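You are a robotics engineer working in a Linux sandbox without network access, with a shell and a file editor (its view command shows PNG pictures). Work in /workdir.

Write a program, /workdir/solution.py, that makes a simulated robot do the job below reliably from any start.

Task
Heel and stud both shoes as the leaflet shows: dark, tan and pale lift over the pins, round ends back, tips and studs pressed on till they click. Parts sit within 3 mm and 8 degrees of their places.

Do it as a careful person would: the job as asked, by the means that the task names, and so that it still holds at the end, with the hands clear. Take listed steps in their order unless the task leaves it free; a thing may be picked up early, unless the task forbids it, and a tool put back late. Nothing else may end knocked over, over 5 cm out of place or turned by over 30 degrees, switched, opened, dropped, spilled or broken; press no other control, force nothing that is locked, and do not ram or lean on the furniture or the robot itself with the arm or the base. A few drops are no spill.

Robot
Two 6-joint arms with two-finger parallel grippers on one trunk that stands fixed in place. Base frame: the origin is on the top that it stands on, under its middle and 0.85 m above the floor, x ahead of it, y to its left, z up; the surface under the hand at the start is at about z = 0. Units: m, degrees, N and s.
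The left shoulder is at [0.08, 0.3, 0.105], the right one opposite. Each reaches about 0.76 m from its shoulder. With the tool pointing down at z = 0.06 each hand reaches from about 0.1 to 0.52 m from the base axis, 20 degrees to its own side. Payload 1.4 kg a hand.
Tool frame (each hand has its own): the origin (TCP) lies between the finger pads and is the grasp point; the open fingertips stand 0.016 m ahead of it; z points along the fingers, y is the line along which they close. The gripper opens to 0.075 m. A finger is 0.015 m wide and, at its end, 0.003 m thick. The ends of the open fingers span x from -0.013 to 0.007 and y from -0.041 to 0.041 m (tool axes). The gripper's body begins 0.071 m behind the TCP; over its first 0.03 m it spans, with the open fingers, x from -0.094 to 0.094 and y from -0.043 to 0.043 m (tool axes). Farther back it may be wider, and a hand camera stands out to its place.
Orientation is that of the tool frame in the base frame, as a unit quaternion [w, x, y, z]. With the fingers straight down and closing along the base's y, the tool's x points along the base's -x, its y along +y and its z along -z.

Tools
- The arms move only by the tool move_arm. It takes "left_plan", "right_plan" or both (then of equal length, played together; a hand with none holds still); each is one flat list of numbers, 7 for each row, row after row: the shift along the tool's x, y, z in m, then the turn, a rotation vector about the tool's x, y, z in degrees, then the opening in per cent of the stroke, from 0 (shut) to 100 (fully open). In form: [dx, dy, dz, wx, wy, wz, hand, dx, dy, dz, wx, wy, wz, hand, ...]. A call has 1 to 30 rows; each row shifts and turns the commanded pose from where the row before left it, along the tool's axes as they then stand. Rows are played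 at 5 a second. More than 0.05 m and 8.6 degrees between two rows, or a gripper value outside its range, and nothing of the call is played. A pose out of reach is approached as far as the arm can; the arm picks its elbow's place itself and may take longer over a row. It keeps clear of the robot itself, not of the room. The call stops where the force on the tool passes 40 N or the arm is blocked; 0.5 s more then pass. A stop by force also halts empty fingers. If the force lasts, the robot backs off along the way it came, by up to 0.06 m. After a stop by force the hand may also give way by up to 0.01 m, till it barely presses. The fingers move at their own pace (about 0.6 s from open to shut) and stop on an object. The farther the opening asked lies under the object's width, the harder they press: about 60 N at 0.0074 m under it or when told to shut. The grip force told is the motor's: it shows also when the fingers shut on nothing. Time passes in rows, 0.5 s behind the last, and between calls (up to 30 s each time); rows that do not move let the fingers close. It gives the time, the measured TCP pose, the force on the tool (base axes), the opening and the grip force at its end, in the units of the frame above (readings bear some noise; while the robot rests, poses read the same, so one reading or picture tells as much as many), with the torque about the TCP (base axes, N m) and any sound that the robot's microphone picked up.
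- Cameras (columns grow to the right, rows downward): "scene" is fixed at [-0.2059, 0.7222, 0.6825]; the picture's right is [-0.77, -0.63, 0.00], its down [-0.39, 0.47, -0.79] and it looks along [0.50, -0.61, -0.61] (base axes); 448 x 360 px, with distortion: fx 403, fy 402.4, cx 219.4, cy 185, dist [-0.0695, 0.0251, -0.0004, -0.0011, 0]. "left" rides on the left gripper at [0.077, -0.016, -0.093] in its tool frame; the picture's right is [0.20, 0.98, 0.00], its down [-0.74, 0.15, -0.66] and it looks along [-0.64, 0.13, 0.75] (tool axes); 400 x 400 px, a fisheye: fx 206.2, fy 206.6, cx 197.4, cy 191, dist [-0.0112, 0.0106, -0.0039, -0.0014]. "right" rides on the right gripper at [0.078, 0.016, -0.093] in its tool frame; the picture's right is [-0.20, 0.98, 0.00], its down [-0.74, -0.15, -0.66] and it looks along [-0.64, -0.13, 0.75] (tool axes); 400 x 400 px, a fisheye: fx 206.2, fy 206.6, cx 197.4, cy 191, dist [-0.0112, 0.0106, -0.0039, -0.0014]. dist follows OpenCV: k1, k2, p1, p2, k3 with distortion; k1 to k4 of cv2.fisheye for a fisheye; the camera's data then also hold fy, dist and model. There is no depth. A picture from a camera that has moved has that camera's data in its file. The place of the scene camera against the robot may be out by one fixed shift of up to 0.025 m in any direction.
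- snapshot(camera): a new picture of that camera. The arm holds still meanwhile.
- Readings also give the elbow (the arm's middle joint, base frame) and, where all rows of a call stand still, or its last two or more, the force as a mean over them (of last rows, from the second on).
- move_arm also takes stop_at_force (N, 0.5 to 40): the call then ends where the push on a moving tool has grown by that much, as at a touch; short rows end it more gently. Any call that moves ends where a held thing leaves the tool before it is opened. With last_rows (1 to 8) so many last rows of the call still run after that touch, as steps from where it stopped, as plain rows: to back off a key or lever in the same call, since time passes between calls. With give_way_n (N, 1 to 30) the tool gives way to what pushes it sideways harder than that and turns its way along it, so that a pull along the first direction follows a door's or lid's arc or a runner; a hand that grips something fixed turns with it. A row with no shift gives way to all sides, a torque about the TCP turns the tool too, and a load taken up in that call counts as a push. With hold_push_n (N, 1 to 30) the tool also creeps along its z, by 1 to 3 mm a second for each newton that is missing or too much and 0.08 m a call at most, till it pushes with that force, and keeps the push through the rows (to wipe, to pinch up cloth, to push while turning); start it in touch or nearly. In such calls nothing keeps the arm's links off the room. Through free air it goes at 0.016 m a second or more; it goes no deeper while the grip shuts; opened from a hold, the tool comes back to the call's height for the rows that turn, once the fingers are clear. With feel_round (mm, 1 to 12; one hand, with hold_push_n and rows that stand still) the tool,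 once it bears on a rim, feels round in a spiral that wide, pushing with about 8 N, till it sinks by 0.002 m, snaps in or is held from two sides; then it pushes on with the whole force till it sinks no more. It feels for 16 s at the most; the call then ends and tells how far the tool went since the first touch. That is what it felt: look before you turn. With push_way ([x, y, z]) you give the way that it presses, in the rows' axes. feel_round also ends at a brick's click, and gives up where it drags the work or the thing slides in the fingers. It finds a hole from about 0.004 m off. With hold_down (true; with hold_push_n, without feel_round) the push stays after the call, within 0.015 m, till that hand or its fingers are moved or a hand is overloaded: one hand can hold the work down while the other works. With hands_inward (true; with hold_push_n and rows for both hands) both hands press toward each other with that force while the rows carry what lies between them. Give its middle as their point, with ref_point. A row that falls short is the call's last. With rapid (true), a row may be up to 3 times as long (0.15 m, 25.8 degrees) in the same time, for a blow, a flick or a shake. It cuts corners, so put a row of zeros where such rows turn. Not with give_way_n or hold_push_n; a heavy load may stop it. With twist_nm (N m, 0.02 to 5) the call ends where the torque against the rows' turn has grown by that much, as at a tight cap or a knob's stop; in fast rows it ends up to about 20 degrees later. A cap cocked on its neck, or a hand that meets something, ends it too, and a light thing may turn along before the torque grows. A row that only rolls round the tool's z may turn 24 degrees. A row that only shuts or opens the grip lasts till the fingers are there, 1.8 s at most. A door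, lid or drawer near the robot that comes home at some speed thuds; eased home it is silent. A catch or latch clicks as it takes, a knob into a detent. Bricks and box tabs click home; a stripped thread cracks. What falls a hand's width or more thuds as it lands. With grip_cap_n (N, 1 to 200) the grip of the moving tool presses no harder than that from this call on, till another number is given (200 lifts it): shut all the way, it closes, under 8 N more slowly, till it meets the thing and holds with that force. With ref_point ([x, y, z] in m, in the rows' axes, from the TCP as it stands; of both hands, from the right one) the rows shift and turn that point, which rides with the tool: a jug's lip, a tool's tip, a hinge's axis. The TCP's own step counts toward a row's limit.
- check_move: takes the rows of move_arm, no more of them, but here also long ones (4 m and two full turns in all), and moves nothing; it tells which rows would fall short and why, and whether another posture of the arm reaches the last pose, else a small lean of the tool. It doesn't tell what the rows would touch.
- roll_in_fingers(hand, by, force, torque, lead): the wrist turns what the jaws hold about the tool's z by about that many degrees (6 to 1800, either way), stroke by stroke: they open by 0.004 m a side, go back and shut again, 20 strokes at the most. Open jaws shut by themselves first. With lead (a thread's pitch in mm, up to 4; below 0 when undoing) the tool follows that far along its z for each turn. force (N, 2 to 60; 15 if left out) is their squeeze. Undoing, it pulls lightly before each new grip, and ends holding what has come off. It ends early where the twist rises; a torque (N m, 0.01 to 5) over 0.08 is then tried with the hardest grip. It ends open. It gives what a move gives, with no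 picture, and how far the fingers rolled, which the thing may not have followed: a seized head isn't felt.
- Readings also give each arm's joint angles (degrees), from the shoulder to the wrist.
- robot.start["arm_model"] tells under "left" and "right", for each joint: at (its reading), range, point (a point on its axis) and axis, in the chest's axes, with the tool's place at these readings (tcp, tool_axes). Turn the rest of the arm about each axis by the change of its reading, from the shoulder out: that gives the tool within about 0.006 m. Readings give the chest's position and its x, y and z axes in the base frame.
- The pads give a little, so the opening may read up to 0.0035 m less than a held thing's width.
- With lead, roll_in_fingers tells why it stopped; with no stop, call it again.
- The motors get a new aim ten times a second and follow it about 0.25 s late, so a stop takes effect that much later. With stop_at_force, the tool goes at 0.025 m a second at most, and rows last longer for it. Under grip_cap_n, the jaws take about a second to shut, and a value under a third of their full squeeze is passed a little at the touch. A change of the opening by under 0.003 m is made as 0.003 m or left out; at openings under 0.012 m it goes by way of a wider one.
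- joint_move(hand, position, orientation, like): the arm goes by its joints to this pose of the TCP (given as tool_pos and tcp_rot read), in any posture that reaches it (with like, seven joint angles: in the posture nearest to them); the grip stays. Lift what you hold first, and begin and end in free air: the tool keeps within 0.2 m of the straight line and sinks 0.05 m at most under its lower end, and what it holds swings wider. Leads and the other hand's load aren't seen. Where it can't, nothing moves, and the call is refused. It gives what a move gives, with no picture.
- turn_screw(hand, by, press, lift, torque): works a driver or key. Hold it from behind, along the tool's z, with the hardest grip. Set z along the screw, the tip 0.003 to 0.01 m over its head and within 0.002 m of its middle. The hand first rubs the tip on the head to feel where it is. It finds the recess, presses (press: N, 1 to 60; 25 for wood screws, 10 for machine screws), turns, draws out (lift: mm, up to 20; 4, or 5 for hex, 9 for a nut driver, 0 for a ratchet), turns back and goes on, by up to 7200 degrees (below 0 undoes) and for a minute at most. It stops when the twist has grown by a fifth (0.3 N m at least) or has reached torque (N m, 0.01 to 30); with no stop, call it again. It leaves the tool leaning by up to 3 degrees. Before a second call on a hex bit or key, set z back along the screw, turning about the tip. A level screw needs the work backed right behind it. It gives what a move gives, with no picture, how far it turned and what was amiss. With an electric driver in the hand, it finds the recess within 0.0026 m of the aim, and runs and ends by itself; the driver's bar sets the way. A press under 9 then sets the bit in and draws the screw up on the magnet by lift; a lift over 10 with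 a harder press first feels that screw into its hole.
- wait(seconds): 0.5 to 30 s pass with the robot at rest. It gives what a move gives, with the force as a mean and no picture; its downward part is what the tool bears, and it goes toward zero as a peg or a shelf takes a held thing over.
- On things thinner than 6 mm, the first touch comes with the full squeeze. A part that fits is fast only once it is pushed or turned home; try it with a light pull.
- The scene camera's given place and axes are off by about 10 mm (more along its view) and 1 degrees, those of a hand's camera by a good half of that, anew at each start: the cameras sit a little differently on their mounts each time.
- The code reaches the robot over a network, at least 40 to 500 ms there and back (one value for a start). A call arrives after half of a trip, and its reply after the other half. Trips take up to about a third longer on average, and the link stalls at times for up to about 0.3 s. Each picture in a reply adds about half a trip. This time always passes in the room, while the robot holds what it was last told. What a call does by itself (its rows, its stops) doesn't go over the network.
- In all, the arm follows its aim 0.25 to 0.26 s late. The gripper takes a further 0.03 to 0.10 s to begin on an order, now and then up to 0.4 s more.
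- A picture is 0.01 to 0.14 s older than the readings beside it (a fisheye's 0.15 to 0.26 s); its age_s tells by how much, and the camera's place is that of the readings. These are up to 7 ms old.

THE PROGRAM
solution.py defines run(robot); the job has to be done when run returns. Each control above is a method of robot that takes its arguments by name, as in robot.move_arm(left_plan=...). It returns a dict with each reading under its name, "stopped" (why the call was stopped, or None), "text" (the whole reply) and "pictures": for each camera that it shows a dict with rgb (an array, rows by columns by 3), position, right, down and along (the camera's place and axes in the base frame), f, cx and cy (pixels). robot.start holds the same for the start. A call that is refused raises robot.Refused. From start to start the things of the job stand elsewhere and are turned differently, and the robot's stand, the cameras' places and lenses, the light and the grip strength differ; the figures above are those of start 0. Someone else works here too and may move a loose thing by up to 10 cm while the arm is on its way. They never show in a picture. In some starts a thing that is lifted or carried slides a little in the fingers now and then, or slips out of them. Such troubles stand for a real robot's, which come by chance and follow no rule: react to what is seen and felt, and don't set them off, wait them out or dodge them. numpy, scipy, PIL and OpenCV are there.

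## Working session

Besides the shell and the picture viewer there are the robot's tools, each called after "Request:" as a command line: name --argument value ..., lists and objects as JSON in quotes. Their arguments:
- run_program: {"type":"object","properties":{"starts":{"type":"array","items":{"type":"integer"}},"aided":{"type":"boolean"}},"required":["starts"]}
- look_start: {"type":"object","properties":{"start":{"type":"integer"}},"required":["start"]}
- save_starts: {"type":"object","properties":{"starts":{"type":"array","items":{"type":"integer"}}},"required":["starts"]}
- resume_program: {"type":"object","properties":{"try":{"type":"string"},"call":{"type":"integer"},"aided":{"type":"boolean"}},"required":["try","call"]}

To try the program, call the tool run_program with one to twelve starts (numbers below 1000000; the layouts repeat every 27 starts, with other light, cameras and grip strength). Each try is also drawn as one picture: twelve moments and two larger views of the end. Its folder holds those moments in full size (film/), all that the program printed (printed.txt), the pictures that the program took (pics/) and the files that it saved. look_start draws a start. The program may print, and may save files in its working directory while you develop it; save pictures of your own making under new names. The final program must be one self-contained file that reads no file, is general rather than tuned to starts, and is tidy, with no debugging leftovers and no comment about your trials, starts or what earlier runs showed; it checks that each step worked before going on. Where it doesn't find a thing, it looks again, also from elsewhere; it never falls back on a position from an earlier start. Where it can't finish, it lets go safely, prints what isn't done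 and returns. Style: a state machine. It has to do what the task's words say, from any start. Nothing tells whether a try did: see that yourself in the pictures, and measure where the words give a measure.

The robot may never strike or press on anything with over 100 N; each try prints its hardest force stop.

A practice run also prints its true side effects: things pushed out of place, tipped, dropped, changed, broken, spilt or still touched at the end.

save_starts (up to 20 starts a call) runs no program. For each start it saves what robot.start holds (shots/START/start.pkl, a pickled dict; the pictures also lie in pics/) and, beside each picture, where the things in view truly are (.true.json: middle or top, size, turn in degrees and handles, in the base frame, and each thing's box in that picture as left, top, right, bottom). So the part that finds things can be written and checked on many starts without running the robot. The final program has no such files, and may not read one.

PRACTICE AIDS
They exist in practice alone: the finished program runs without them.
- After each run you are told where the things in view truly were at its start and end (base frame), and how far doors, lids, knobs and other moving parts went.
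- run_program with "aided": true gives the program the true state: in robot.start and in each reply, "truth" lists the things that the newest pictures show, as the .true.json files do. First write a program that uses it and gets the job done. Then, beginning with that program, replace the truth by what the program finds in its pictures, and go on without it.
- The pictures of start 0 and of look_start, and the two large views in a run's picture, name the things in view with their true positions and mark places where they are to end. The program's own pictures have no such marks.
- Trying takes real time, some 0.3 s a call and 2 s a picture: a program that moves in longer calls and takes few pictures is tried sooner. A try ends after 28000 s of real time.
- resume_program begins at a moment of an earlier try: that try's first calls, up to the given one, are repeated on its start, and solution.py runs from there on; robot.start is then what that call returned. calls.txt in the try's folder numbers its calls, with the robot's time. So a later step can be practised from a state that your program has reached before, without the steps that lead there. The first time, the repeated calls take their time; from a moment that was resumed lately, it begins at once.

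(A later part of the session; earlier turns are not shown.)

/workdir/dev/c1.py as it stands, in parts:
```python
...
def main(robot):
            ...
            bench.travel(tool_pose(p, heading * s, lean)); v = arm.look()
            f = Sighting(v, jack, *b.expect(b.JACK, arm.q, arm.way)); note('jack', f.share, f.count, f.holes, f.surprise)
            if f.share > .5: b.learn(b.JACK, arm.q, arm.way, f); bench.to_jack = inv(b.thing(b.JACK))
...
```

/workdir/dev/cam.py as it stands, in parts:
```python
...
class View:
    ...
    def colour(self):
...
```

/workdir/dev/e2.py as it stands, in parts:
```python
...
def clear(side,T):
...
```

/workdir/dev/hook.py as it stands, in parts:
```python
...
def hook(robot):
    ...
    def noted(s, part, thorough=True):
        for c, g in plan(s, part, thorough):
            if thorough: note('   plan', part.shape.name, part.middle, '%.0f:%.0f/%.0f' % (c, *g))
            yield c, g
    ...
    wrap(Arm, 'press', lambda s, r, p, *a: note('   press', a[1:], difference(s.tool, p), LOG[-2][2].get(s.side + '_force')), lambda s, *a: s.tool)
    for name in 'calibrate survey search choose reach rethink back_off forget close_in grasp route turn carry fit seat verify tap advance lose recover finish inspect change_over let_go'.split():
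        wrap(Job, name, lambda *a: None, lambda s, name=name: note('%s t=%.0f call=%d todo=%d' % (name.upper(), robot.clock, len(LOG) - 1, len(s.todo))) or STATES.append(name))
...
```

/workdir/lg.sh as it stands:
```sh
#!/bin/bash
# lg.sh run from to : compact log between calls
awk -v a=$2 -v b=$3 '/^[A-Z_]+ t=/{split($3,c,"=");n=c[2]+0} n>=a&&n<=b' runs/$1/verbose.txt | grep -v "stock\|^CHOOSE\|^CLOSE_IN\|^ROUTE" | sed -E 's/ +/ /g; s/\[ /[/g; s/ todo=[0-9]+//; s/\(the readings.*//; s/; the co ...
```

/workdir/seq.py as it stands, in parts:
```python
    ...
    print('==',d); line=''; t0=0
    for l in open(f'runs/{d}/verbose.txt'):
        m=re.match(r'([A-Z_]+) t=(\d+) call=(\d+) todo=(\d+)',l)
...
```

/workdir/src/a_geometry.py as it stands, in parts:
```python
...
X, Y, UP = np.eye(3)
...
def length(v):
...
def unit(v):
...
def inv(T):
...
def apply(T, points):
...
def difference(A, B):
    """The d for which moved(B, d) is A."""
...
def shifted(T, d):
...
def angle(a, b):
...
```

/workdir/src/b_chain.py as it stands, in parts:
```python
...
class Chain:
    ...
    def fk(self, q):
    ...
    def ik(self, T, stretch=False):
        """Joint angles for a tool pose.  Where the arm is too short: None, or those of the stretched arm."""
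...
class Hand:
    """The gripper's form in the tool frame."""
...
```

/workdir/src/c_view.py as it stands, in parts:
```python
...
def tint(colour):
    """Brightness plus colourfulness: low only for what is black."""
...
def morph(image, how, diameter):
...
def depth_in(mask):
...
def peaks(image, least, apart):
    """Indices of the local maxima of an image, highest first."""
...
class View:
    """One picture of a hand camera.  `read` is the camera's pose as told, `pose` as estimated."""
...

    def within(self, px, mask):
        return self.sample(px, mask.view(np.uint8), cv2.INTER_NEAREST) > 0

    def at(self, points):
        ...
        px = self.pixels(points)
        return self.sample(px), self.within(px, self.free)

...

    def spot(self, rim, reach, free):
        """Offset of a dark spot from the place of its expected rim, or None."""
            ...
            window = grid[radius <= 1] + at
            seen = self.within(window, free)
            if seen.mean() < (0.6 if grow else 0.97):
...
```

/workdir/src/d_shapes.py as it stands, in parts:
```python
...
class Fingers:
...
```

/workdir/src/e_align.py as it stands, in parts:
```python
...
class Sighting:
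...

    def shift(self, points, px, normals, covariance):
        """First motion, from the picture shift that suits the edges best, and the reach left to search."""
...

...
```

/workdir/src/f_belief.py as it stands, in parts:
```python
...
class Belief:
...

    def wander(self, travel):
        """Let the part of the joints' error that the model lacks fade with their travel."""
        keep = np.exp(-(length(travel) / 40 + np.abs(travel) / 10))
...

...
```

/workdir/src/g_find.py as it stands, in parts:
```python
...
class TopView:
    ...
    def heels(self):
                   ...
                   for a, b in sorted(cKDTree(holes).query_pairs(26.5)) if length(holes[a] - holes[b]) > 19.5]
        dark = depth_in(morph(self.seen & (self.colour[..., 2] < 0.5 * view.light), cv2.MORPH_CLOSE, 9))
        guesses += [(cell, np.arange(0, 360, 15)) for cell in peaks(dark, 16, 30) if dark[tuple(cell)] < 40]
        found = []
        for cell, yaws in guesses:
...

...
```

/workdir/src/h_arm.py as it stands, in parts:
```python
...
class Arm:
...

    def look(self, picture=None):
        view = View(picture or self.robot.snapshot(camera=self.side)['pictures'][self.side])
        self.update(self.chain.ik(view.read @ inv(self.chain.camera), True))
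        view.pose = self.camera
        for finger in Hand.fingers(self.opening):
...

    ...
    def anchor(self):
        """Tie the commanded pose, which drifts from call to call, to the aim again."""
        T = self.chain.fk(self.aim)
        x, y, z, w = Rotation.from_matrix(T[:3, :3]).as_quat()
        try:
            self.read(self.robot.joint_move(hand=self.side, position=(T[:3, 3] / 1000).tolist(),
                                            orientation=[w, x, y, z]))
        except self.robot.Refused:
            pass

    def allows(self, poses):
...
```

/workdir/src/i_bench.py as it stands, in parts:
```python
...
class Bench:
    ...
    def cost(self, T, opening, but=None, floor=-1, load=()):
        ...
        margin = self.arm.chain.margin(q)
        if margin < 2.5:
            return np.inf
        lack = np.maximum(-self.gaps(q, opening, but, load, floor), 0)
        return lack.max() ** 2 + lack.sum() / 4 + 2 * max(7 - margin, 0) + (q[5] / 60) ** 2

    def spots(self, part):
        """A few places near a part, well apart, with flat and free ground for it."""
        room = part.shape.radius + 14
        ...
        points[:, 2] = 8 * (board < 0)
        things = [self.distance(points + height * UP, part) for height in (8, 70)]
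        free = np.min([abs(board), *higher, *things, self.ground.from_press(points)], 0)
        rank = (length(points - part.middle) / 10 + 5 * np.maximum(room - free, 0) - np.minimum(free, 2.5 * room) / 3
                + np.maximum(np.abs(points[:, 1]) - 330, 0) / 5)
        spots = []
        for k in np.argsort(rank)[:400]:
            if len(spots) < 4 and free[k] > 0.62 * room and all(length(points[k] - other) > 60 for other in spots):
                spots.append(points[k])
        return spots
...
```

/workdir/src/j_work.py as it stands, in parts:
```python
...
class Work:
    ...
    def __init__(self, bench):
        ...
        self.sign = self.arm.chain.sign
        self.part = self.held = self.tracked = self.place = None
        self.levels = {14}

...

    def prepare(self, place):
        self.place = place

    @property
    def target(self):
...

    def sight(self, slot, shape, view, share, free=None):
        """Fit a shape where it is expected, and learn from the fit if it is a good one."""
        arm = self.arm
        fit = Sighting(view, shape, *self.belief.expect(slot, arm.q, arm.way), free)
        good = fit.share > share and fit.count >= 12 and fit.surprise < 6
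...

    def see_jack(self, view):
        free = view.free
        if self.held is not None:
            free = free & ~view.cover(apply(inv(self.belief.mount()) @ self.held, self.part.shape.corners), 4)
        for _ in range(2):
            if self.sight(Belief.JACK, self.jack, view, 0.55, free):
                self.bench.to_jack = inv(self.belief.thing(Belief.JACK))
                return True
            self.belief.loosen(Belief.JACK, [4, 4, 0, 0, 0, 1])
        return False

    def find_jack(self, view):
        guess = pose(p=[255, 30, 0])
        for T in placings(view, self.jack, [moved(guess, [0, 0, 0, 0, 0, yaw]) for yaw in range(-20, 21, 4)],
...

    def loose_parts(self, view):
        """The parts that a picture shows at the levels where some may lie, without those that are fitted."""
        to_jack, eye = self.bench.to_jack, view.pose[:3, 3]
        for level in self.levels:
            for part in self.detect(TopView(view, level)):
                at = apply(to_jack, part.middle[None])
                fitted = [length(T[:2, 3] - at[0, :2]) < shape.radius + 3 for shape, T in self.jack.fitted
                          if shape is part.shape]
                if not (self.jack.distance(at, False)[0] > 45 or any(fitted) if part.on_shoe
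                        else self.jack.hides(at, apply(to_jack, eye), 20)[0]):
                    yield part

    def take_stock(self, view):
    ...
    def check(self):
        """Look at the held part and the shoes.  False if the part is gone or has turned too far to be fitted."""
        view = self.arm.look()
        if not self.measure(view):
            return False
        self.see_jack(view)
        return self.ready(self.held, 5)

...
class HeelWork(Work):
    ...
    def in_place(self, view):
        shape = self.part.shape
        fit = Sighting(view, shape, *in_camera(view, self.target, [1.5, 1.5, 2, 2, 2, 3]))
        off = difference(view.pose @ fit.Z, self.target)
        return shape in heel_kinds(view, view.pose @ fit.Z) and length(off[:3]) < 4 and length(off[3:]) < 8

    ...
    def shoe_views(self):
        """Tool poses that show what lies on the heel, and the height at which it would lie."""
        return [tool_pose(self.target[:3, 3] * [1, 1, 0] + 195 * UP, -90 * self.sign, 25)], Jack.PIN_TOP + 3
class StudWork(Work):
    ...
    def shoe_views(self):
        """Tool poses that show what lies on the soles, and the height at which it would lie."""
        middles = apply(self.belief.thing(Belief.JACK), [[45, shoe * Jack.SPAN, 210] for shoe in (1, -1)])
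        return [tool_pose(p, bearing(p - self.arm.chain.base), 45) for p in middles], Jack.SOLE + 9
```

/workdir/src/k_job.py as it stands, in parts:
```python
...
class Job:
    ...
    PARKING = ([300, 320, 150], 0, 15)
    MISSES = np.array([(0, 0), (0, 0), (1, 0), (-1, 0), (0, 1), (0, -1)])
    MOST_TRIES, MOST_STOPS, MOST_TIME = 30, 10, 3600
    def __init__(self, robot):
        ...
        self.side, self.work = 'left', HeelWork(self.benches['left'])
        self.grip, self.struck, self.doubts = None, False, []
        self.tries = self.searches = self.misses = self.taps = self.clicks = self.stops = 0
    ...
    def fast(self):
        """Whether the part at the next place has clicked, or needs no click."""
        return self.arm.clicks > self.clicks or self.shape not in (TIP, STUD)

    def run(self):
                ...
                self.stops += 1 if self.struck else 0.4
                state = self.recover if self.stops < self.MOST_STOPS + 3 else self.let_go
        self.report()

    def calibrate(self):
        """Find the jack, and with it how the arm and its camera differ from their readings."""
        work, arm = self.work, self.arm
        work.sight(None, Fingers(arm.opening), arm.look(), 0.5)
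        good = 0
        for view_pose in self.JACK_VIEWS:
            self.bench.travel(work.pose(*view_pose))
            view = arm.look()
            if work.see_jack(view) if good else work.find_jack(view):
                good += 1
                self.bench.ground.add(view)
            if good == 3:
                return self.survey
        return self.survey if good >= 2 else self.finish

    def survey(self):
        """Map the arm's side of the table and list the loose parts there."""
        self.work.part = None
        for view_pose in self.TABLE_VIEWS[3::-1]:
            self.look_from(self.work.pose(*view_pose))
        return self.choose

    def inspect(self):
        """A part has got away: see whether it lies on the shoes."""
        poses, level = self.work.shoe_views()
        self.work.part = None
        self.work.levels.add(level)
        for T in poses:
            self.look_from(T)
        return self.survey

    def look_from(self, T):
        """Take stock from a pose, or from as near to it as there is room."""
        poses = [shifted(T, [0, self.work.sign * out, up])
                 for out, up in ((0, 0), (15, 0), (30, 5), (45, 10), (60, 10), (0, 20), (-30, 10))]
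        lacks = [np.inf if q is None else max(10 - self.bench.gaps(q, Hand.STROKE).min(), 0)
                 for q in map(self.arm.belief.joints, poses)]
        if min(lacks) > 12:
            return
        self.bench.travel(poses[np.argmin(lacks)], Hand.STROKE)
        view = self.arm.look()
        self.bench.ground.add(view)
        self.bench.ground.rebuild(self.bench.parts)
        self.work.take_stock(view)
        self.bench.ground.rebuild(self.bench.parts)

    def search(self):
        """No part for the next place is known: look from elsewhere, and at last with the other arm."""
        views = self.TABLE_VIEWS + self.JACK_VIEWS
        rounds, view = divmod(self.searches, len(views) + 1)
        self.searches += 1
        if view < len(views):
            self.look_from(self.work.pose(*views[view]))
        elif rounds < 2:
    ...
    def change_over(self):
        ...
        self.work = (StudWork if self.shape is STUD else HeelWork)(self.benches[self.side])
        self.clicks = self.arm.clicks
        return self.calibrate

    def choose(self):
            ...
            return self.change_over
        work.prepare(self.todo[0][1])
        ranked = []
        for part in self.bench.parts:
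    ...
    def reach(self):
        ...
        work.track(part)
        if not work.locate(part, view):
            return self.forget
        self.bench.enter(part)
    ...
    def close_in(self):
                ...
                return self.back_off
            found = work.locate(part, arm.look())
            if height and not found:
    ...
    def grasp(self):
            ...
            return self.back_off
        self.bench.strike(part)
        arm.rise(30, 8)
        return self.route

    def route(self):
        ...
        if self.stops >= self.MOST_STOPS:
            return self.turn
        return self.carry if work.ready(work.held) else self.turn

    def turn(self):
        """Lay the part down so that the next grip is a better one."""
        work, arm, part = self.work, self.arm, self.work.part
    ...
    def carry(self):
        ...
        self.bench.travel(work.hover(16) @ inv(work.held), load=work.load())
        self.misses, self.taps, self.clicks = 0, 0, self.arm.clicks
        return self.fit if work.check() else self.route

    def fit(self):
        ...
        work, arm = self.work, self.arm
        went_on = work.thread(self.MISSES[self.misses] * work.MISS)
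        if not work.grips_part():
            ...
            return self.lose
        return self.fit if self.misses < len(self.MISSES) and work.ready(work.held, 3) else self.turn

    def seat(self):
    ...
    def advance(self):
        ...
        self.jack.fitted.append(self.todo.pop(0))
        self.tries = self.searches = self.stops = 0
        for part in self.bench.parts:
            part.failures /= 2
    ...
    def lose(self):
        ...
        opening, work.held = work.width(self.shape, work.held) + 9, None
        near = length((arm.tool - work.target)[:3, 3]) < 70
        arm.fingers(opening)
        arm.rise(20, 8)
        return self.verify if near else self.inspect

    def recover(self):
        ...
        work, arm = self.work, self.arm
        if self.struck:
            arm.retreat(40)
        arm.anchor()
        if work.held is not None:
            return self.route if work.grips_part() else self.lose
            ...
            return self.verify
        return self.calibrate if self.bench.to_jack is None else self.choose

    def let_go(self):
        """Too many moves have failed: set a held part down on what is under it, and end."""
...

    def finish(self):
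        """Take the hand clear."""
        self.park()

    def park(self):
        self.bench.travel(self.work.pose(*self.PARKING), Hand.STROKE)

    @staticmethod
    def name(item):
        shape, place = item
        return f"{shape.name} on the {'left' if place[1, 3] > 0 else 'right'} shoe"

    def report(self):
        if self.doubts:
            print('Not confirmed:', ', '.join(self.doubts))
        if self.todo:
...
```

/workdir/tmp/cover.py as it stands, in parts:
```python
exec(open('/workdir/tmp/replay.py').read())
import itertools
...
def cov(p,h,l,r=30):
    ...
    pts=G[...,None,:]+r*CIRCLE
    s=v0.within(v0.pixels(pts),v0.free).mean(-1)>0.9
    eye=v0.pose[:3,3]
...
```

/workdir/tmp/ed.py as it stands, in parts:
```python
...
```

View /workdir/tmp/a.png

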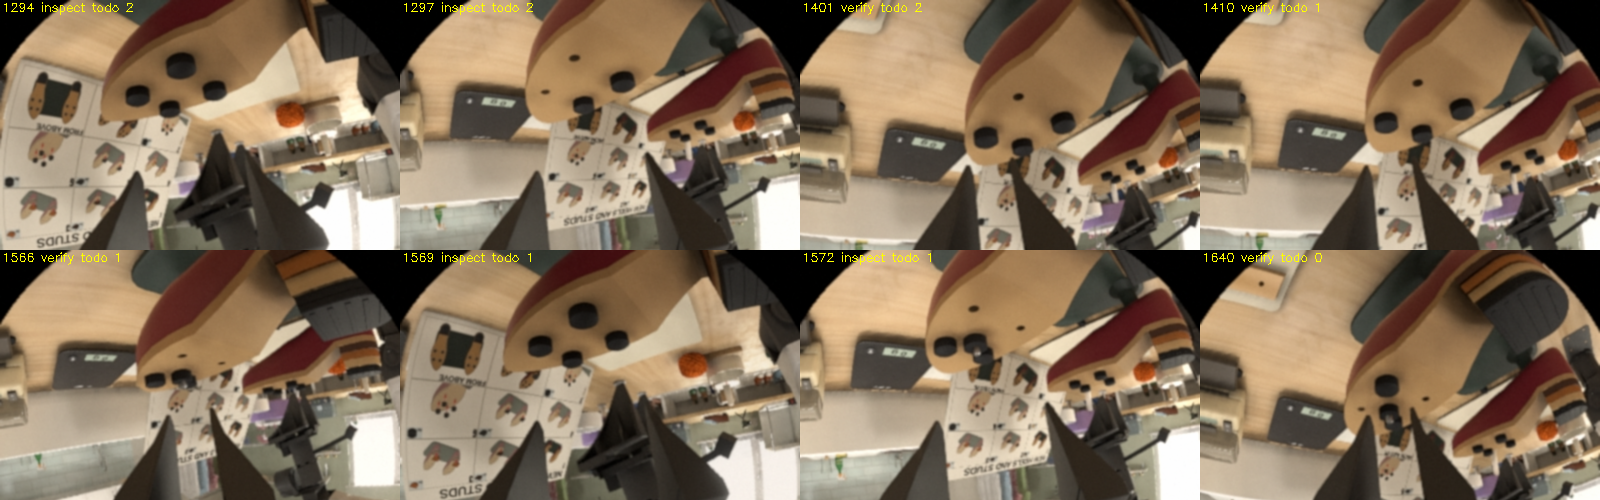

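```bash
cd /workdir && ./lg.sh 027_start30 492 740 165 | grep -vE "settle|ways|jack |^ measure" | awk '!/locate/ || NR%1==0' | cut -c1-150 | grep -vE "^(CHOOSE|ROUTE|CLOSE)" | awk '/plan/{if(p++>0)next} !/plan/{p=0} {print}' | head -135
```

```text
ADVANCE t=799 call=492
REACH t=799 call=492
 plan stud [219.7 -158.6 4.5] 146:354/-30
 locate False o12 #496 [219.2 -158. 4.5] off [0.3 0.1 54.6] | err [2.7 1.2 -0.1] tilt 180/180
FORGET t=808 call=496
REACH t=808 call=496
 plan stud [154.6 -202.4 11.5] 41:366/20
 locate True o36 #500 [152.4 -202.8 11.4] off [1.1 1. 54. ] | err [0.3 0.6 -0.3] tilt 0/0
 locate True o36 #502 [152.8 -202.6 10.9] off [-0.5 -0.4 19.3] | err [0.8 0.9 -0.7] tilt 0/0
 locate True o30 #504 [152.5 -202.4 11.5] off [-0.2 0.6 0.4] | err [0.4 1.1 -0.2] tilt 0/0
GRASP t=822 call=504
TURN t=827 call=507
 locate True o36 #515 [153. -133.9 9. ] off [16.4 3.4 26.3] | err [1.7 -0.2 -0.7] tilt 42/41
REACH t=840 call=515
 plan stud [153. -133.9 9. ] 7:348/-7
 locate True o36 #519 [152.4 -134. 7.4] off [-0.4 -0.2 55.8] | err [4. 1.9 -2.3] tilt 42/41
RETHINK t=845 call=519
REACH t=845 call=519
 plan stud [221.4 -157.2 4.5] 129:354/-30
 locate True o15 #523 [221.5 -160.1 4.5] off [0.3 2.9 54.1] | err [3.8 -1.8 -0.2] tilt 180/180
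 locate True o18 #525 [224.9 -162.7 3.6] off [-4.9 3.5 21.7] | err [7.6 -4.7 -1. ] tilt 180/180
BACK_OFF t=860 call=526
REACH t=862 call=527
 plan stud [152.4 -134. 7.4] 60:100/35
 locate True o36 #531 [150.1 -133.8 8.7] off [1.6 -0.5 52.3] | err [1.7 1.6 -1.1] tilt 42/41
 locate True o36 #533 [150.3 -134.2 9.3] off [-0.6 1.6 17.1] | err [1.9 1. -0.4] tilt 42/41
 locate True o36 #535 [150.8 -133.9 9.1] off [-1.3 -0.2 -1.1] | err [2.3 1.4 -0.7] tilt 42/41
GRASP t=876 call=535
TURN t=880 call=538
 locate True o36 #546 [366.8 -127.2 10.8] off [7. 3.2 28.5] | err [1.3 3.1 0.2] tilt 0/41
REACH t=894 call=546
 plan stud [366.8 -127.2 10.8] 0:390/35
 locate True o36 #550 [367. -127. 9.] off [-0.8 1. 56. ] | err [2.5 1.3 -0.7] tilt 42/41
RETHINK t=900 call=550
REACH t=900 call=550
 plan stud [367. -127. 9.] 51:117/35
 locate True o34 #554 [366.6 -127. 9.6] off [-0.7 0.5 52.1] | err [1.9 1.2 -0.1] tilt 42/41
 locate True o30 #556 [366.6 -127.1 9.8] off [-1. 0.5 16.8] | err [1.9 1. 0.1] tilt 42/41
 locate True o31 #558 [366.8 -126.9 9.5] off [-0.7 -0.7 -1.2] | err [2.1 1.2 -0.2] tilt 42/41
GRASP t=914 call=558
TURN t=917 call=561
 locate True o30 #569 [369.8 -130.2 9.5] off [-6.5 1.1 23.9] | err [3.1 2. -0.2] tilt 42/41
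REACH t=931 call=569
 plan stud [369.8 -130.2 9.5] 0:27/-7
 locate True o36 #573 [367.8 -131.3 10.5] off [2.9 1.3 59.6] | err [0.9 0.8 0.8] tilt 42/41
 locate True o36 #575 [367.5 -131.2 10.2] off [-0.8 0.5 15. ] | err [0.7 1.1 0.4] tilt 42/41
 locate True o36 #577 [368.1 -131. 9.5] off [-1.9 0.3 -2.8] | err [1.3 1.2 -0.2] tilt 42/41
 locate True o36 #579 [368.1 -130.9 9.5] off [0.1 0.9 -1.7] | err [1.4 1.2 -0.2] tilt 42/41
GRASP t=945 call=579
CARRY t=950 call=582
FIT t=956 call=585
 thread True [0. 0.] [-0.2 -0.8 0.7] | err [0.9 -0.5 -0.6] tilt 2/2
SEAT t=967 call=591
 press (27,) [-0.3 0.3 -1. -0.2 0.1 0.1] [-0.4, -0.6, 27.9]
 HEARD snap call 596
VERIFY t=979 call=598
 in_place True o36 #599 | err [1. 0.1 -0.4] tilt 0/0
ADVANCE t=979 call=599
REACH t=979 call=599
 plan stud [224.8 -162.6 4.5] 138:90/35
 locate True o24 #603 [220.7 -158.4 7.5] off [2.9 -1.6 51.2] | err [1.7 -0.1 2.9] tilt 180/180
 locate True o19 #605 [219.9 -157.5 13.7] off [-0.7 -0.8 10.7] | err [0.8 0.9 9.1] tilt 180/180
 locate False o14 #607 [220. -157.3 13.5] off [0.3 -0.9 0.1] | err [0.8 1.1 8.9] tilt 180/180
GRASP t=991 call=607
 STOPPED move_arm stopped in row 3 (right hand): the force on the tool passed its limit at 40 N 
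 RAISE stopped in row 3 (right hand): the force on the tool passed its limit at 40 N 
RECOVER t=994 call=609
LOSE t=999 call=611
INSPECT t=1002 call=613
SURVEY t=1014 call=619
REACH t=1040 call=631
 plan stud [297. 159.9 146.6] 0:426/35
REACH t=1040 call=631
 plan stud [297. 159.9 146.6] 0:426/35
REACH t=1040 call=631
 plan stud [220.8 -150.2 4.5] 83:354/-30
 locate True o36 #635 [221.1 -150.7 4.8] off [-1.2 1.5 53.3] | err [1.9 0.8 0.2] tilt 180/180
 locate True o36 #637 [221.4 -150.5 5.9] off [-1.2 0.3 16.2] | err [2.2 0.9 1.3] tilt 180/180
 locate True o30 #639 [221.6 -150.8 4.6] off [-0.7 1.4 5.5] | err [2.5 0.6 -0. ] tilt 180/180
 locate True o30 #641 [221.8 -151.1 4.6] off [-0.6 1.4 5.4] | err [2.6 0.3 -0. ] tilt 180/180
 locate True o30 #643 [221.8 -151.2 4.6] off [-0.7 1.5 5.1] | err [2.7 0.1 0. ] tilt 180/180
 locate True o30 #645 [221.9 -151.3 4.7] off [-0.7 1.6 4.8] | err [2.8 0. 0.1] tilt 180/180
BACK_OFF t=1063 call=645
REACH t=1066 call=646
 plan stud [221.9 -151.3 4.7] 105:186/-30
 locate True o36 #651 [220.8 -151. 4.8] off [1.9 -0.7 55.4] | err [1.4 0.3 0.2] tilt 180/180
 locate True o36 #653 [220.9 -150.9 4.8] off [-0.9 -0.1 16.5] | err [1.5 0.5 0.2] tilt 180/180
 locate True o34 #655 [220.9 -151. 4.7] off [0.3 3.7 3.6] | err [1.5 0.3 0. ] tilt 180/180
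 RAISE fell short
RECOVER t=1087 call=657
REACH t=1088 call=658
 plan stud [220.9 -151. 4.7] 107:354/-30
 locate True o36 #663 [221. -151.1 4.7] off [0.5 0.3 53.9] | err [1.6 0.2 0.1] tilt 180/180
 locate True o36 #665 [221.1 -150.8 4.7] off [0. -0.2 16.7] | err [1.7 0.5 0.1] tilt 180/180
BACK_OFF t=1107 call=666
SEARCH t=1108 call=667
REACH t=1113 call=670
 plan stud [221.1 -150.9 4.6] 126:426/35
 locate True o32 #674 [220.7 -150.2 4.8] off [-0.7 -1. 51.9] | err [1.3 1.1 0.2] tilt 180/180
 locate True o25 #676 [220.8 -150.2 4.8] off [-0.1 0.2 16.8] | err [1.3 1.2 0.2] tilt 180/180
 locate True o24 #678 [220.8 -150.1 4.7] off [0.3 -0.2 0.2] | err [1.4 1.2 0.1] tilt 180/180
GRASP t=1128 call=678
TURN t=1132 call=681
 locate True o32 #689 [217.6 -130.1 5.3] off [-2.7 -0.4 29.8] | err [1.9 0.2 0.7] tilt 180/180
REACH t=1143 call=689
 plan stud [217.6 -130.1 5.3] 111:342/-30
 locate True o36 #693 [217.5 -129.5 4.9] off [0.2 -1.4 53.9] | err [1.8 0.8 0.4] tilt 180/180
RETHINK t=1153 call=693
SEARCH t=1153 call=693
REACH t=1160 call=696
 plan stud [217.5 -129.5 4.9] 144:282/-30
 locate True o36 #700 [217.6 -129.5 4.9] off [-0.7 0.6 54.8] | err [2. 0.8 0.3] tilt 180/180
RETHINK t=1166 call=700
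REACH t=1166 call=700
 plan stud [223.6 -99.4 144.1] 73:88/20
 locate False o0 #704 [223.6 -99.4 144.1] off [1.1 1.5 54.7] | err [-35.6 -76. 7.1] tilt 90/0
FORGET t=1177 call=704
SEARCH t=1177 call=704
REACH t=1188 call=707
 plan stud [297. 159.9 146.6] 0:426/35
 locate True o36 #711 [299.1 161.9 146.9] off [-2.4 -0.6 51.8] | err [-4. -7.5 6.4] tilt 0/0
 locate True o36 #713 [300.2 163.6 144.5] off [-1.6 -0.5 22. ] | err [-2.5 -5.7 4.1] tilt 0/0
 locate True o36 #715 [299.1 161.8 146. ] off [-0.8 0.7 2.3] | err [-3.9 -7.6 5.5] tilt 0/0
 locate True o36 #717 [299.2 162. 145.6] off [-0.4 1. -0.7] | err [-3.7 -7.4 5.1] tilt 0/0
GRASP t=1208 call=717
BACK_OFF t=1212 call=719
REACH t=1214 call=720
 plan stud [482.8 94.9 9.4] 268:58/35
 locate True o21 #724 [481.4 98.7 10.2] off [2. -3. 66.] | err [180. -70.7 -129.4] tilt 42/0
BACK_OFF t=1223 call=725
REACH t=1225 call=726
 plan stud [217.6 -129.5 4.9] 133:318/-30
 locate True o36 #730 [217.2 -129.9 4.9] off [-0.1 1.2 54.7] | err [1.8 0.9 0.3] tilt 180/180
RETHINK t=1233 call=730
REACH t=1233 call=730
```

```bash
cd /workdir && ./lg.sh 027_start30 500 690 200 | grep ways; python3 - <<'P'
exec(open('/workdir/tmp/replay.py').read())
job=replay('027_start30',681); w=renew(job.work); b=w.bench
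print(w.held[:3,3],w.slant(w.held),[s.round() for s in b.spots(w.part)])
for c,T,S in w.ways_down(w.part,w.held)[:6]: print(round(c),T[:3,3].round(),round(angle(S[:3,2],UP)))
im=map_picture(b,None,2)
J=b.arm.belief.thing(Belief.JACK)
def px(p): c=b.ground.cells(p); n=b.ground.points.shape; return (int((n[1]-1-c[1]-380)*2),int((n[0]-1-c[0]-60)*2))
for p in apply(J,b.jack.points): cv2.circle(im,px(p),1,(0,0,120),-1)
for s in b.spots(w.part): cv2.circle(im,px(s),5,(0,160,0),2)
cv2.imwrite('tmp/a.png',im[150:620,:600])
P
```

```text
 ways ['4:[165.8 -131.9 22.9] t42', '7:[382.5 -184.4 22.9] t42']
 ways ['10:[374.3 -127.3 24.1] t0', '11:[372.8 -125.7 24.1] t0']
 ways ['0:[365.6 -132.5 21.5] t42', '0:[367. -134.1 21.5] t42']
 ways ['75:[218.9 -133.3 16.6] t180', '151:[217.7 -132.5 16.6] t180']
[ 4.5   0.02 11.7 ] -143.08457752893332 [array([ 220., -130.,    0.]), array([ 290., -130.,    0.]), array([ 160., -120.,    0.]), array([ 370., -130.,    0.])]
75 [ 219. -133.   17.] 180
151 [ 218. -133.   17.] 180
181 [ 290. -133.   17.] 180
212 [ 217. -130.   17.] 180
232 [ 220. -133.   17.] 180
326 [ 161. -123.   17.] 180
```

View /workdir/tmp/a.png

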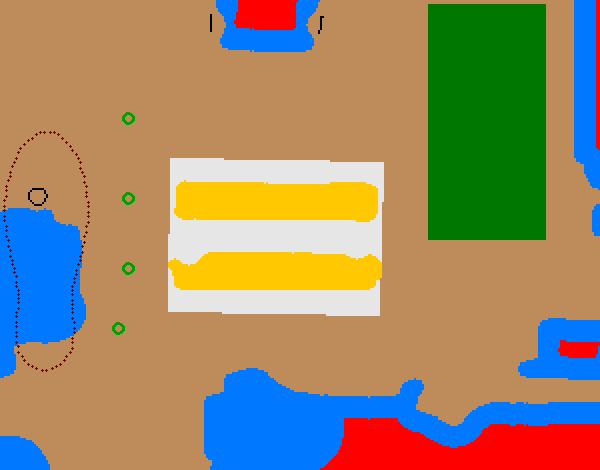

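```bash
cd /workdir && grep -c "jack False" runs/027_*/verbose.txt | tr '\n' ' ' | sed 's/runs\/027_start//g; s/\/verbose.txt//g'; grep -h "jack True.*s[0-9.]* [01]\.[0-9]*/" runs/027_*/verbose.txt | cut -c1-80; cd tmp && cat > e4.py <<'P'
exec(open('ed.py').read())
sub('g','''        dark = depth_in(morph(self.seen & (self.colour[..., 2] < 0.5 * view.light), cv2.MORPH_CLOSE, 9))
        guesses += [(cell, np.arange(0, 360, 15)) for cell in peaks(dark, 16, 30) if dark[tuple(cell)] < 40]
''','''        for shade in (self.colour[..., 2], tint(self.colour), 1.7 * tint(self.colour)):
            dark = depth_in(morph(self.seen & (shade < 0.5 * view.light), cv2.MORPH_CLOSE, 9))
            guesses += [(cell, np.arange(0, 360, 15)) for cell in peaks(dark, 16, 30) if dark[tuple(cell)] < 40]
''')
sub('f','''    def wander(self, travel):
''','''    def doubt(self):
        """Trust what has been learnt about the joints less."""
        self.P[:30, :30] += np.diag((0.3 * self.SPREAD[:30]) ** 2)

    def wander(self, travel):
''')
sub('h','''    def look(self, picture=None):
        view = View(picture or self.robot.snapshot(camera=self.side)['pictures'][self.side])
        self.update(self.chain.ik(view.read @ inv(self.chain.camera), True))
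''','''    def look(self):
        """Take a picture, and another if the arm had not yet come to rest."""
        for _ in range(3):
            view, before = View(self.robot.snapshot(camera=self.side)['pictures'][self.side]), self.q
            self.update(self.chain.ik(view.read @ inv(self.chain.camera), True))
            if np.abs(self.q - before).max() < 0.6:
                break
''','''        T = self.chain.fk(self.aim)
        x, y, z, w = Rotation.from_matrix(T[:3, :3]).as_quat()
        try:
            self.read(self.robot.joint_move(hand=self.side, position=(T[:3, 3] / 1000).tolist(),
                                            orientation=[w, x, y, z]))
        except self.robot.Refused:
            pass
''','''        T, before = self.chain.fk(self.aim), self.q
        x, y, z, w = Rotation.from_matrix(T[:3, :3]).as_quat()
        with suppress(self.robot.Refused):
            self.read(self.robot.joint_move(hand=self.side, position=(T[:3, 3] / 1000).tolist(),
                                            orientation=[w, x, y, z]))
        if np.abs(self.q - before).max() > 0.6:
            self.read(self.robot.wait(seconds=0.5))
''')
sub('i','''        if margin < 2.5:
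            return np.inf
''','''        if margin < 1:
            return np.inf
''','''        return lack.max() ** 2 + lack.sum() / 4 + 2 * max(7 - margin, 0) + (q[5] / 60) ** 2
''','''        strain = 2 * max(7 - margin, 0) + 40 * max(3 - margin, 0) ** 2 + (q[5] / 60) ** 2
        return lack.max() ** 2 + lack.sum() / 4 + strain
''','''        things = [self.distance(points + height * UP, part) for height in (8, 70)]
''','''        things = [self.distance(points + height * UP, part) for height in (8, 70, 120)]
''','''        rank = (length(points - part.middle) / 10 + 5 * np.maximum(room - free, 0) - np.minimum(free, 2.5 * room) / 3
                + np.maximum(np.abs(points[:, 1]) - 330, 0) / 5)
        spots = []
        for k in np.argsort(rank)[:400]:
            if len(spots) < 4 and free[k] > 0.62 * room and all(length(points[k] - other) > 60 for other in spots):
''','''        rank = (length(points - part.middle) / 20 + 5 * np.maximum(room - free, 0) - np.minimum(free, 2.5 * room) / 3
                + np.maximum(np.abs(points[:, 1]) - 330, 0) / 5 + np.maximum(110 - things[2], 0) / 5)
        spots = []
        for k in np.argsort(rank)[:600]:
            if len(spots) < 5 and free[k] > 0.62 * room and all(length(points[k] - other) > 70 for other in spots):
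''','''        """A few places near a part, well apart, with flat and free ground for it."""''','''        """A few places, well apart, with flat and free ground for a part and room for the hand."""''')
sub('j','''        self.part = self.held = self.tracked = self.place = None
''','''        self.part = self.held = self.tracked = self.shape = self.place = None
''','''    def prepare(self, place):
        self.place = place
''','''    def prepare(self, shape, place):
        self.shape, self.place = shape, place
''','''    def see_jack(self, view):
        free = view.free
        if self.held is not None:
            free = free & ~view.cover(apply(inv(self.belief.mount()) @ self.held, self.part.shape.corners), 4)
        for _ in range(2):
            if self.sight(Belief.JACK, self.jack, view, 0.55, free):
                self.bench.to_jack = inv(self.belief.thing(Belief.JACK))
                return True
            self.belief.loosen(Belief.JACK, [4, 4, 0, 0, 0, 1])
        return False

    def find_jack(self, view):
        guess''','''    def mask_load(self, view):
        if self.held is not None:
            view.free &= ~view.cover(apply(inv(self.belief.mount()) @ self.held, self.shape.corners), 4)

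    def see_jack(self, view):
        self.mask_load(view)
        for _ in range(2):
            if self.sight(Belief.JACK, self.jack, view, 0.55):
                self.bench.to_jack = inv(self.belief.thing(Belief.JACK))
                return True
            self.belief.loosen(Belief.DRIFT, 3 * Belief.WANDER)
        return False

    def find_jack(self, view):
        self.mask_load(view)
        guess''','''    def sight(self, slot, shape, view, share, free=None):''','''    def sight(self, slot, shape, view, share):''',
'''arm.q, arm.way), free)''','''arm.q, arm.way))''',
'''    def loose_parts(self, view):
        """The parts that a picture shows at the levels where some may lie, without those that are fitted."""
        to_jack, eye = self.bench.to_jack, view.pose[:3, 3]
        for level in self.levels:
            for part in self.detect(TopView(view, level)):
                at = apply(to_jack, part.middle[None])
                fitted = [length(T[:2, 3] - at[0, :2]) < shape.radius + 3 for shape, T in self.jack.fitted
                          if shape is part.shape]
                if not (self.jack.distance(at, False)[0] > 45 or any(fitted) if part.on_shoe
                        else self.jack.hides(at, apply(to_jack, eye), 20)[0]):
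                    yield part
''','''    def is_loose(self, part, view):
        """Whether a part can lie where a picture shows it, and is not one of those that are fitted."""
        at, eye = apply(self.bench.to_jack, [part.middle, view.pose[:3, 3]])
        if any(length(np.cross(apply(T, shape.middle) - eye, unit(at - eye))) < 0.4 * shape.radius + 7
               for shape, T in self.jack.fitted if shape is part.shape):
            return False
        if part.on_shoe:
            return self.jack.distance(at, False) < part.shape.radius + 5
        return not self.jack.hides(at[None], eye, 20)[0]

    def loose_parts(self, view):
        return [part for level in self.levels for part in self.detect(TopView(view, level)) if self.is_loose(part, view)]

    def find(self, part, view):
        """Correct a part's pose by a picture.  False if it is not there."""
        return self.locate(part, view) and (not part.on_shoe or self.is_loose(part, view))
''',
'''        """Look at the held part and the shoes.  False if the part is gone or has turned too far to be fitted."""
        view = self.arm.look()
        if not self.measure(view):
            return False
        self.see_jack(view)
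''','''        """Look at the held part and the shoes.  False if the part is gone or has turned too far to be fitted."""
        view = self.arm.look()
        if not self.measure(view):
            return False
        self.see_jack(view)
''',
'''        shape = self.part.shape
        fit = Sighting(view, shape, *in_camera(view, self.target, [1.5, 1.5, 2, 2, 2, 3]))
        off = difference(view.pose @ fit.Z, self.target)
        return shape in heel_kinds(view, view.pose @ fit.Z) and''','''        fit = Sighting(view, self.shape, *in_camera(view, self.target, [1.5, 1.5, 2, 2, 2, 3]))
        off = difference(view.pose @ fit.Z, self.target)
        return self.shape in heel_kinds(view, view.pose @ fit.Z) and''',
'''        """Tool poses that show what lies on the heel, and the height at which it would lie."""''','''        """Tool poses that show the next place and what lies near it, and the height at which that would lie."""''',
'''    def prepare(self, place):
        """Also find the least lean of the hand with which the arm reaches this hole."""
        super().prepare(place)
''','''    def prepare(self, shape, place):
        """Also find the least lean of the hand with which the arm reaches this hole."""
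        super().prepare(shape, place)
''',
'''        """Tool poses that show what lies on the soles, and the height at which it would lie."""
        middles = apply(self.belief.thing(Belief.JACK), [[45, shoe * Jack.SPAN, 210] for shoe in (1, -1)])
''','''        spans = np.sign(self.place[1, 3]) * np.array([Jack.SPAN, -Jack.SPAN])
        middles = apply(self.belief.thing(Belief.JACK), [[45, span, 210] for span in spans])
''')
s=open('../src/j_work.py').read(); s=s.replace('self.part.shape','self.shape'); open('../src/j_work.py','w').write(s)
s=open('../src/k_job.py').read()
a=s.index('    def calibrate(self):'); b=s.index('    def search(self):')
s=s[:a]+'''    def calibrate(self):
        """Find the jack, and with it how the arm and its camera differ from their readings."""
        if not self.sight_jack():
            return self.finish
        return self.survey if self.work.held is None else self.route

    def sight_jack(self):
        work, arm, good = self.work, self.arm, 0
        if self.bench.to_jack is None:
            work.sight(None, Fingers(arm.opening), arm.look(), 0.5)
        else:
            arm.belief.doubt()
        for view_pose in 2 * self.JACK_VIEWS:
            self.bench.travel(work.pose(*view_pose), load=work.load())
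            view = arm.look()
            if good and work.see_jack(view):
                good += 1
            elif good < 2 and work.find_jack(view):
                good = 1
            else:
                continue
            self.bench.ground.add(view)
            if good == 3:
                break
        self.unsure = False
        return good >= 2

    def survey(self):
        """Map the arm's side of the table and list the loose parts there."""
        self.work.part = None
        for view_pose in self.TABLE_VIEWS[3::-1]:
            self.take_stock(self.work.pose(*view_pose))
        return self.choose

    def inspect(self):
        """A part has got away: see whether it is in its place after all, or lies on the shoes."""
        work = self.work
        work.part = None
        if not self.sight_jack():
            return self.finish
        poses, level = work.shoe_views()
        work.levels.add(level)
        for T in poses:
            self.bench.travel(T, Hand.STROKE)
            view = self.arm.look()
            work.see_jack(view)
            if T is poses[0] and work.in_place(view):
                return self.judge(True)
            work.take_stock(view)
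        return self.survey

    def take_stock(self, T):
        """List what shows from a pose, or from as near to it as there is room."""
        poses = [shifted(T, [0, self.work.sign * out, up])
                 for out, up in ((0, 0), (15, 0), (30, 5), (45, 10), (60, 10), (0, 20), (-30, 10))]
        lacks = [np.inf if q is None else max(10 - self.bench.gaps(q, Hand.STROKE).min(), 0)
                 for q in map(self.arm.belief.joints, poses)]
        if min(lacks) > 12:
            return
        self.bench.travel(poses[np.argmin(lacks)], Hand.STROKE)
        view = self.arm.look()
        self.bench.ground.add(view)
        self.bench.ground.rebuild(self.bench.parts)
        self.work.take_stock(view)
        self.bench.ground.rebuild(self.bench.parts)

'''+s[b:]
a=s.index('    def let_go(self):'); b=s.index('    def park(self):')
s=s[:a]+'''    def finish(self):
        """Set a part that is still held down on what is under it, and take the hand clear."""
        work, arm = self.work, self.arm
        if work.held is not None:
            T, opening = arm.tool @ work.held, work.opening(self.shape, work.held)
            under = T[:3, 3] - np.outer(np.arange(T[2, 3] - 12), UP)
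            room = np.r_[self.bench.distance(under) < 5, True].argmax()
            work.held = None
            with suppress(Stopped):
                arm.rise(-room, 8)
            arm.fingers(opening)
            arm.rise(40)
        self.park()

'''+s[b:]
open('../src/k_job.py','w').write(s)
sub('k','''self.look_from(self.work.pose(*views[view]))''','''self.take_stock(self.work.pose(*views[view]))''',
'''                state = self.recover if self.stops < self.MOST_STOPS + 3 else self.let_go
''','''                spare = self.MOST_STOPS + 5 - self.stops
                state = self.recover if spare > 2 else self.finish if spare > 0 else None
''',
'''self.grip, self.struck, self.doubts = None, False, []''','''self.grip, self.doubts = None, []
        self.struck = self.unsure = False''',
'''        work.prepare(self.todo[0][1])
''','''        if self.unsure:
            return self.calibrate
        work.prepare(*self.todo[0])
''',
'''        if not work.locate(part, view):
''','''        if not work.find(part, view):
''','''found = work.locate(part, arm.look())''','''found = work.find(part, arm.look())''',
'''            return self.turn
        return self.carry if work.ready(work.held) else self.turn
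''','''            return self.turn
        if self.unsure:
            return self.calibrate
        return self.carry if work.ready(work.held) else self.turn
''',
'''        self.misses, self.taps, self.clicks = 0, 0, self.arm.clicks
''','''        self.taps, self.clicks = 0, self.arm.clicks
''',
'''        self.bench.strike(part)
        arm.rise(30, 8)
''','''        self.bench.strike(part)
        self.misses = 0
        arm.rise(30, 8)
''',
'''        return self.fit if self.misses < len(self.MISSES) and work.ready(work.held, 3) else self.turn
''','''        if self.misses == len(self.MISSES) or not work.ready(work.held, 3):
            return self.turn
        return self.calibrate if self.misses == 2 else self.fit
''',
'''    MISSES = np.array([(0, 0), (0, 0), (1, 0), (-1, 0), (0, 1), (0, -1)])''','''    MISSES = np.array([(0, 0), (0, 0), (0, 0), (1, 0), (-1, 0), (0, 1), (0, -1)])''',
'''        work, arm = self.work, self.arm
        view = arm.look()
        work.see_jack(view)
        there = work.in_place(view)
        if there and self.fast:
            return self.advance
        if there and self.taps < 3:
            return self.tap
        if there or arm.clicks > self.clicks:
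            self.doubts.append(self.name(self.todo[0]))
            return self.advance
        return self.inspect
''','''        view = self.arm.look()
        self.work.see_jack(view)
        return self.judge(True) if self.work.in_place(view) else self.inspect

    def judge(self, there):
        if not self.fast and self.taps < 3:
            return self.tap
        if not (there and self.fast):
            self.doubts.append(self.name(self.todo[0]))
        return self.advance
''',
'''            work.take_stock(view)
        return self.survey
''','''            work.take_stock(view)
        return self.judge(False) if self.arm.clicks > self.clicks else self.survey
''',
'''        if self.struck:
            arm.retreat(40)
''','''        if self.struck:
            self.unsure = True
            arm.retreat(40)
''',
'''        self.tries = self.searches = self.stops = 0
        for part''','''        self.tries = self.searches = self.stops = self.taps = 0
        for part''')
P
python3 e4.py; cd ..; grep -n "free" src/e_align.py src/g_find.py | head -20; grep -n "prepare\|look_from" src/*.py dev/*.py tmp/t_plan.py
```

```text
17:0 18:0 19:0 20:0 21:0 22:0 23:0 24:0 25:0 26:0 30:0 36:0    jack True 0.94/32/h0/s7.0 0.97/34/h0/s2.6 #435
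   find_jack True 0.60/51/h0/s3.2 0.80/78/h4/s2.3 [235.4  52.5   0. ]
src/e_align.py:4:def marks(view, shape, Z, free):
src/e_align.py:12:    seen = view.within(px, free)
src/e_align.py:38:    def __init__(self, view, shape, Z, covariance, free=None):
src/e_align.py:40:        self.free = view.free if free is None else free
src/e_align.py:42:        points, px, normals = marks(view, shape, Z, self.free)
src/e_align.py:89:        points, px, normals = marks(view, self.shape, Z, self.free)
src/e_align.py:91:        spots = [(rim, view.spot(view.project(rim), reach + self.shape.HOLE_REACH, self.free))
src/g_find.py:14:        points, _, normals = marks(view, shape, inv(view.pose) @ T, view.free)
src/g_find.py:123:    def __init__(self, view, camera, centre, reach=3, free=None):
src/g_find.py:125:        self.free = view.free if free is None else free
src/g_find.py:146:        return np.where(self.view.within(px, self.free), tint(self.view.sample(px)) / self.view.light, np.nan)
src/j_work.py:19:    def prepare(self, shape, place):
src/j_work.py:330:    def prepare(self, shape, place):
src/j_work.py:332:        super().prepare(shape, place)
src/k_job.py:152:        work.prepare(*self.todo[0])
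tmp/t_plan.py:6:    run,n,*word=a.split(':'); job=replay(run,int(n)); b=renew(job.work.bench); w=(StudWork if job.shape.name=='stud' else HeelWork)(b); w.prepare(job.todo[0][1]); print(a,[p.shape.name[:2]+str(p.middle[:2].round().astype(int)) for p in b.parts])
```

```bash
cd /workdir/tmp && cat > e5.py <<'P'
exec(open('ed.py').read())
sub('e','def marks(view, shape, Z, free):','def marks(view, shape, Z):','view.within(px, free)','view.within(px, view.free)',
'covariance, free=None):','covariance):','''        self.free = view.free if free is None else free
''','','marks(view, shape, Z, self.free)','marks(view, shape, Z)','marks(view, self.shape, Z, self.free)','marks(view, self.shape, Z)',
'reach + self.shape.HOLE_REACH, self.free))','reach + self.shape.HOLE_REACH))')
sub('c','def spot(self, rim, reach, free):','def spot(self, rim, reach):','seen = self.within(window, free)','seen = self.within(window)',
'''    def within(self, px, mask):
        return self.sample(px, mask.view(np.uint8), cv2.INTER_NEAREST) > 0''','''    def within(self, px):
        return self.sample(px, self.free.view(np.uint8), cv2.INTER_NEAREST) > 0''','self.within(px, self.free)','self.within(px)')
sub('e','view.within(px, view.free)','view.within(px)')
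sub('g','inv(view.pose) @ T, view.free)','inv(view.pose) @ T)','reach=3, free=None):','reach=3):','''        self.free = view.free if free is None else free
''','','self.view.within(px, self.free)','self.view.within(px)')
sub('k','''        work = self.work
        work.part = None
        if not self.sight_jack():''','''        work = self.work
        if not self.sight_jack():''',
'self.MISSES[self.misses] * work.MISS','self.MISSES[self.misses % len(self.MISSES)] * work.MISS','self.misses == len(self.MISSES) or','self.misses >= len(self.MISSES) or',
'''        near = length((arm.tool - work.target)[:3, 3]) < 70
        arm.fingers(opening)
        arm.rise(20, 8)
        return self.verify if near else self.inspect
''','''        arm.fingers(opening)
        arm.rise(20, 8)
        return self.verify
''',
'''        view = self.arm.look()
        self.work.see_jack(view)
        return self.judge(True) if self.work.in_place(view) else self.inspect

    def judge(self, there):
''','''        work, arm = self.work, self.arm
        if length((arm.tool - work.target)[:3, 3]) > 90:
            return self.inspect
        view = arm.look()
        work.see_jack(view)
        return self.judge(True) if work.in_place(view) else self.inspect

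    def judge(self, there):
        """The state that follows when the part has been seen in its place, or only been heard."""
''',
'''        return self.calibrate if self.bench.to_jack is None else self.choose
''','''        return self.choose
''','self.struck = self.unsure = False','self.struck, self.unsure = False, True',
'''        self.clicks = self.arm.clicks
        return self.calibrate
''','''        self.clicks, self.unsure = self.arm.clicks, True
        return self.calibrate
''')
P
python3 e5.py; cd ..; sed -i 's/w.prepare(job.todo\[0\]\[1\])/w.prepare(globals()[job.shape.name.split()[0].upper()],job.todo[0][1])/' tmp/t_plan.py; sed -i 's/v0.within(v0.pixels(pts),v0.free)/v0.within(v0.pixels(pts))/' tmp/cover.py; sed -i "s/ change_over let_go'/ change_over'/" dev/hook.py
./mode.sh 2600; python3 tmp/dry.py 0 | cut -c1-100; python3 - <<'P'
exec(open('/workdir/tmp/replay.py').read())
R={r['n']:r for r in looks('027_start18')}
for n in (319,322,325):
    t=time.time(); print(n,[(a.name,T[:3,3].round()) for a,T in TopView(view_of(R[n]),14).heels()],round(time.time()-t,2))
job=replay('027_start18',325); w=renew(job.work); b=w.bench; w.prepare(TIP,job.todo[0][1]); w.take_stock(view_of(R[322])); b.ground.rebuild(b.parts)
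for p in b.parts:
    P=list(islice(w.plan(p),8)); print(p.shape.name,p.middle.round(),['%.0f:%.0f/%.0f'%(c,*g) for c,g in P])
    if P: T,h=w.grip_pose(p,P[0][1]); why(b,T,w.opening(p.shape,h),p,w.bottom(p.shape,p.T)+6); why(b,shifted(T,50*UP),w.opening(p.shape,h),p)
job=replay('027_start30',681); w=renew(job.work); b=w.bench; w.shape=STUD
print([s.round() for s in b.spots(w.part)])
for c,T,S in w.ways_down(w.part,w.held)[:3]: print(round(c),T[:3,3].round(),round(angle(S[:3,2],UP)))
P
```

```text
Not done: dark lift on the left shoe, dark lift on the right shoe, tan lift on the left shoe, tan li
real 2 robot 40 cpu 3 {}
319 [('tip', array([125., 250.,   9.]))] 1.85
322 [('tip', array([125., 245.,   8.]))] 4.42
325 [('tip', array([126., 246.,   7.]))] 1.42
tip [125. 243.   8.] ['349:120/-31', '398:120/-22']
  q [  1.22   4.52 139.67  65.9   75.12  27.93] cost 200
  ball [-15.  -43.5  -8. ] at [165.82 210.26  20.  ] gap -13.5 things 14.1 beside [    19.7  131072.       -8.      162.69    298.  ]
  ball [  7.  -42.4  -3.3] at [146.29 201.73  27.31] gap -10.9 things 10.6 beside [    38.21 131072.       -4.      147.58    318.  ]
  ball [-12.3 -37.5   6.7] at [154.29 211.2    8.79] gap -9.4 things 12.7 beside [    25.61 131072.       -2.83    150.78    310.  ]
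  q [  1.27  -2.65 133.19  79.49  75.1   27.97] cost 2
  ball [  7.  -52.3 -33.3] at [164.54 199.78 103.02] gap -1.1 things 7.5 beside [    29.73 131072.      -18.11    164.69    300.  ]
  ball [  7.  -56.5 -43.3] at [171.03 198.33 111.59] gap -0.9 things 8.2 beside [    30.07 131072.      -20.      172.81    292.  ]
[array([ 390., -180.,    0.]), array([ 380., -250.,    0.]), array([ 390., -330.,    0.]), array([ 200., -130.,    0.]), array([ 300., -130.,    0.])]
77 [ 377. -251.   17.] 180
77 [ 377. -252.   17.] 180
77 [ 377. -249.   17.] 180
```

```bash
cd /workdir && python3 - <<'P'
exec(open('/workdir/tmp/replay.py').read())
R={r['n']:r for r in looks('027_start18')}
job=replay('027_start18',325); w=renew(job.work); b=w.bench; S=b.arm.belief.stand(); print(b.arm.belief.x[Belief.STAND],b.arm.belief.thing(Belief.JACK)[:3,3])
def box(x0,y0,x1,y1,z): return along_line(np.array([[x0,y0,z],[x1,y0,z],[x1,y1,z],[x0,y1,z],[x0,y0,z]],float),3)[0]
ims=[]
for n,c in((325,(0,20,250,220)),(322,(120,0,370,200))):
    v=view_of(R[n]); P=box(20,195,105,405,5)
    ims.append(draw(v,[(v.pixels(P),(0,0,255)),(v.pixels(apply(S,P)),(0,255,0)),(v.pixels(apply(R[n]['J'],box(-100,-135,45,135,12))),(255,255,0))],3,c,str(n)))
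sheet(ims,2)
P
```

```text
[-13.36   0.37   1.26  -0.2   -0.82   0.  ] [224.85  63.97   0.  ]
```

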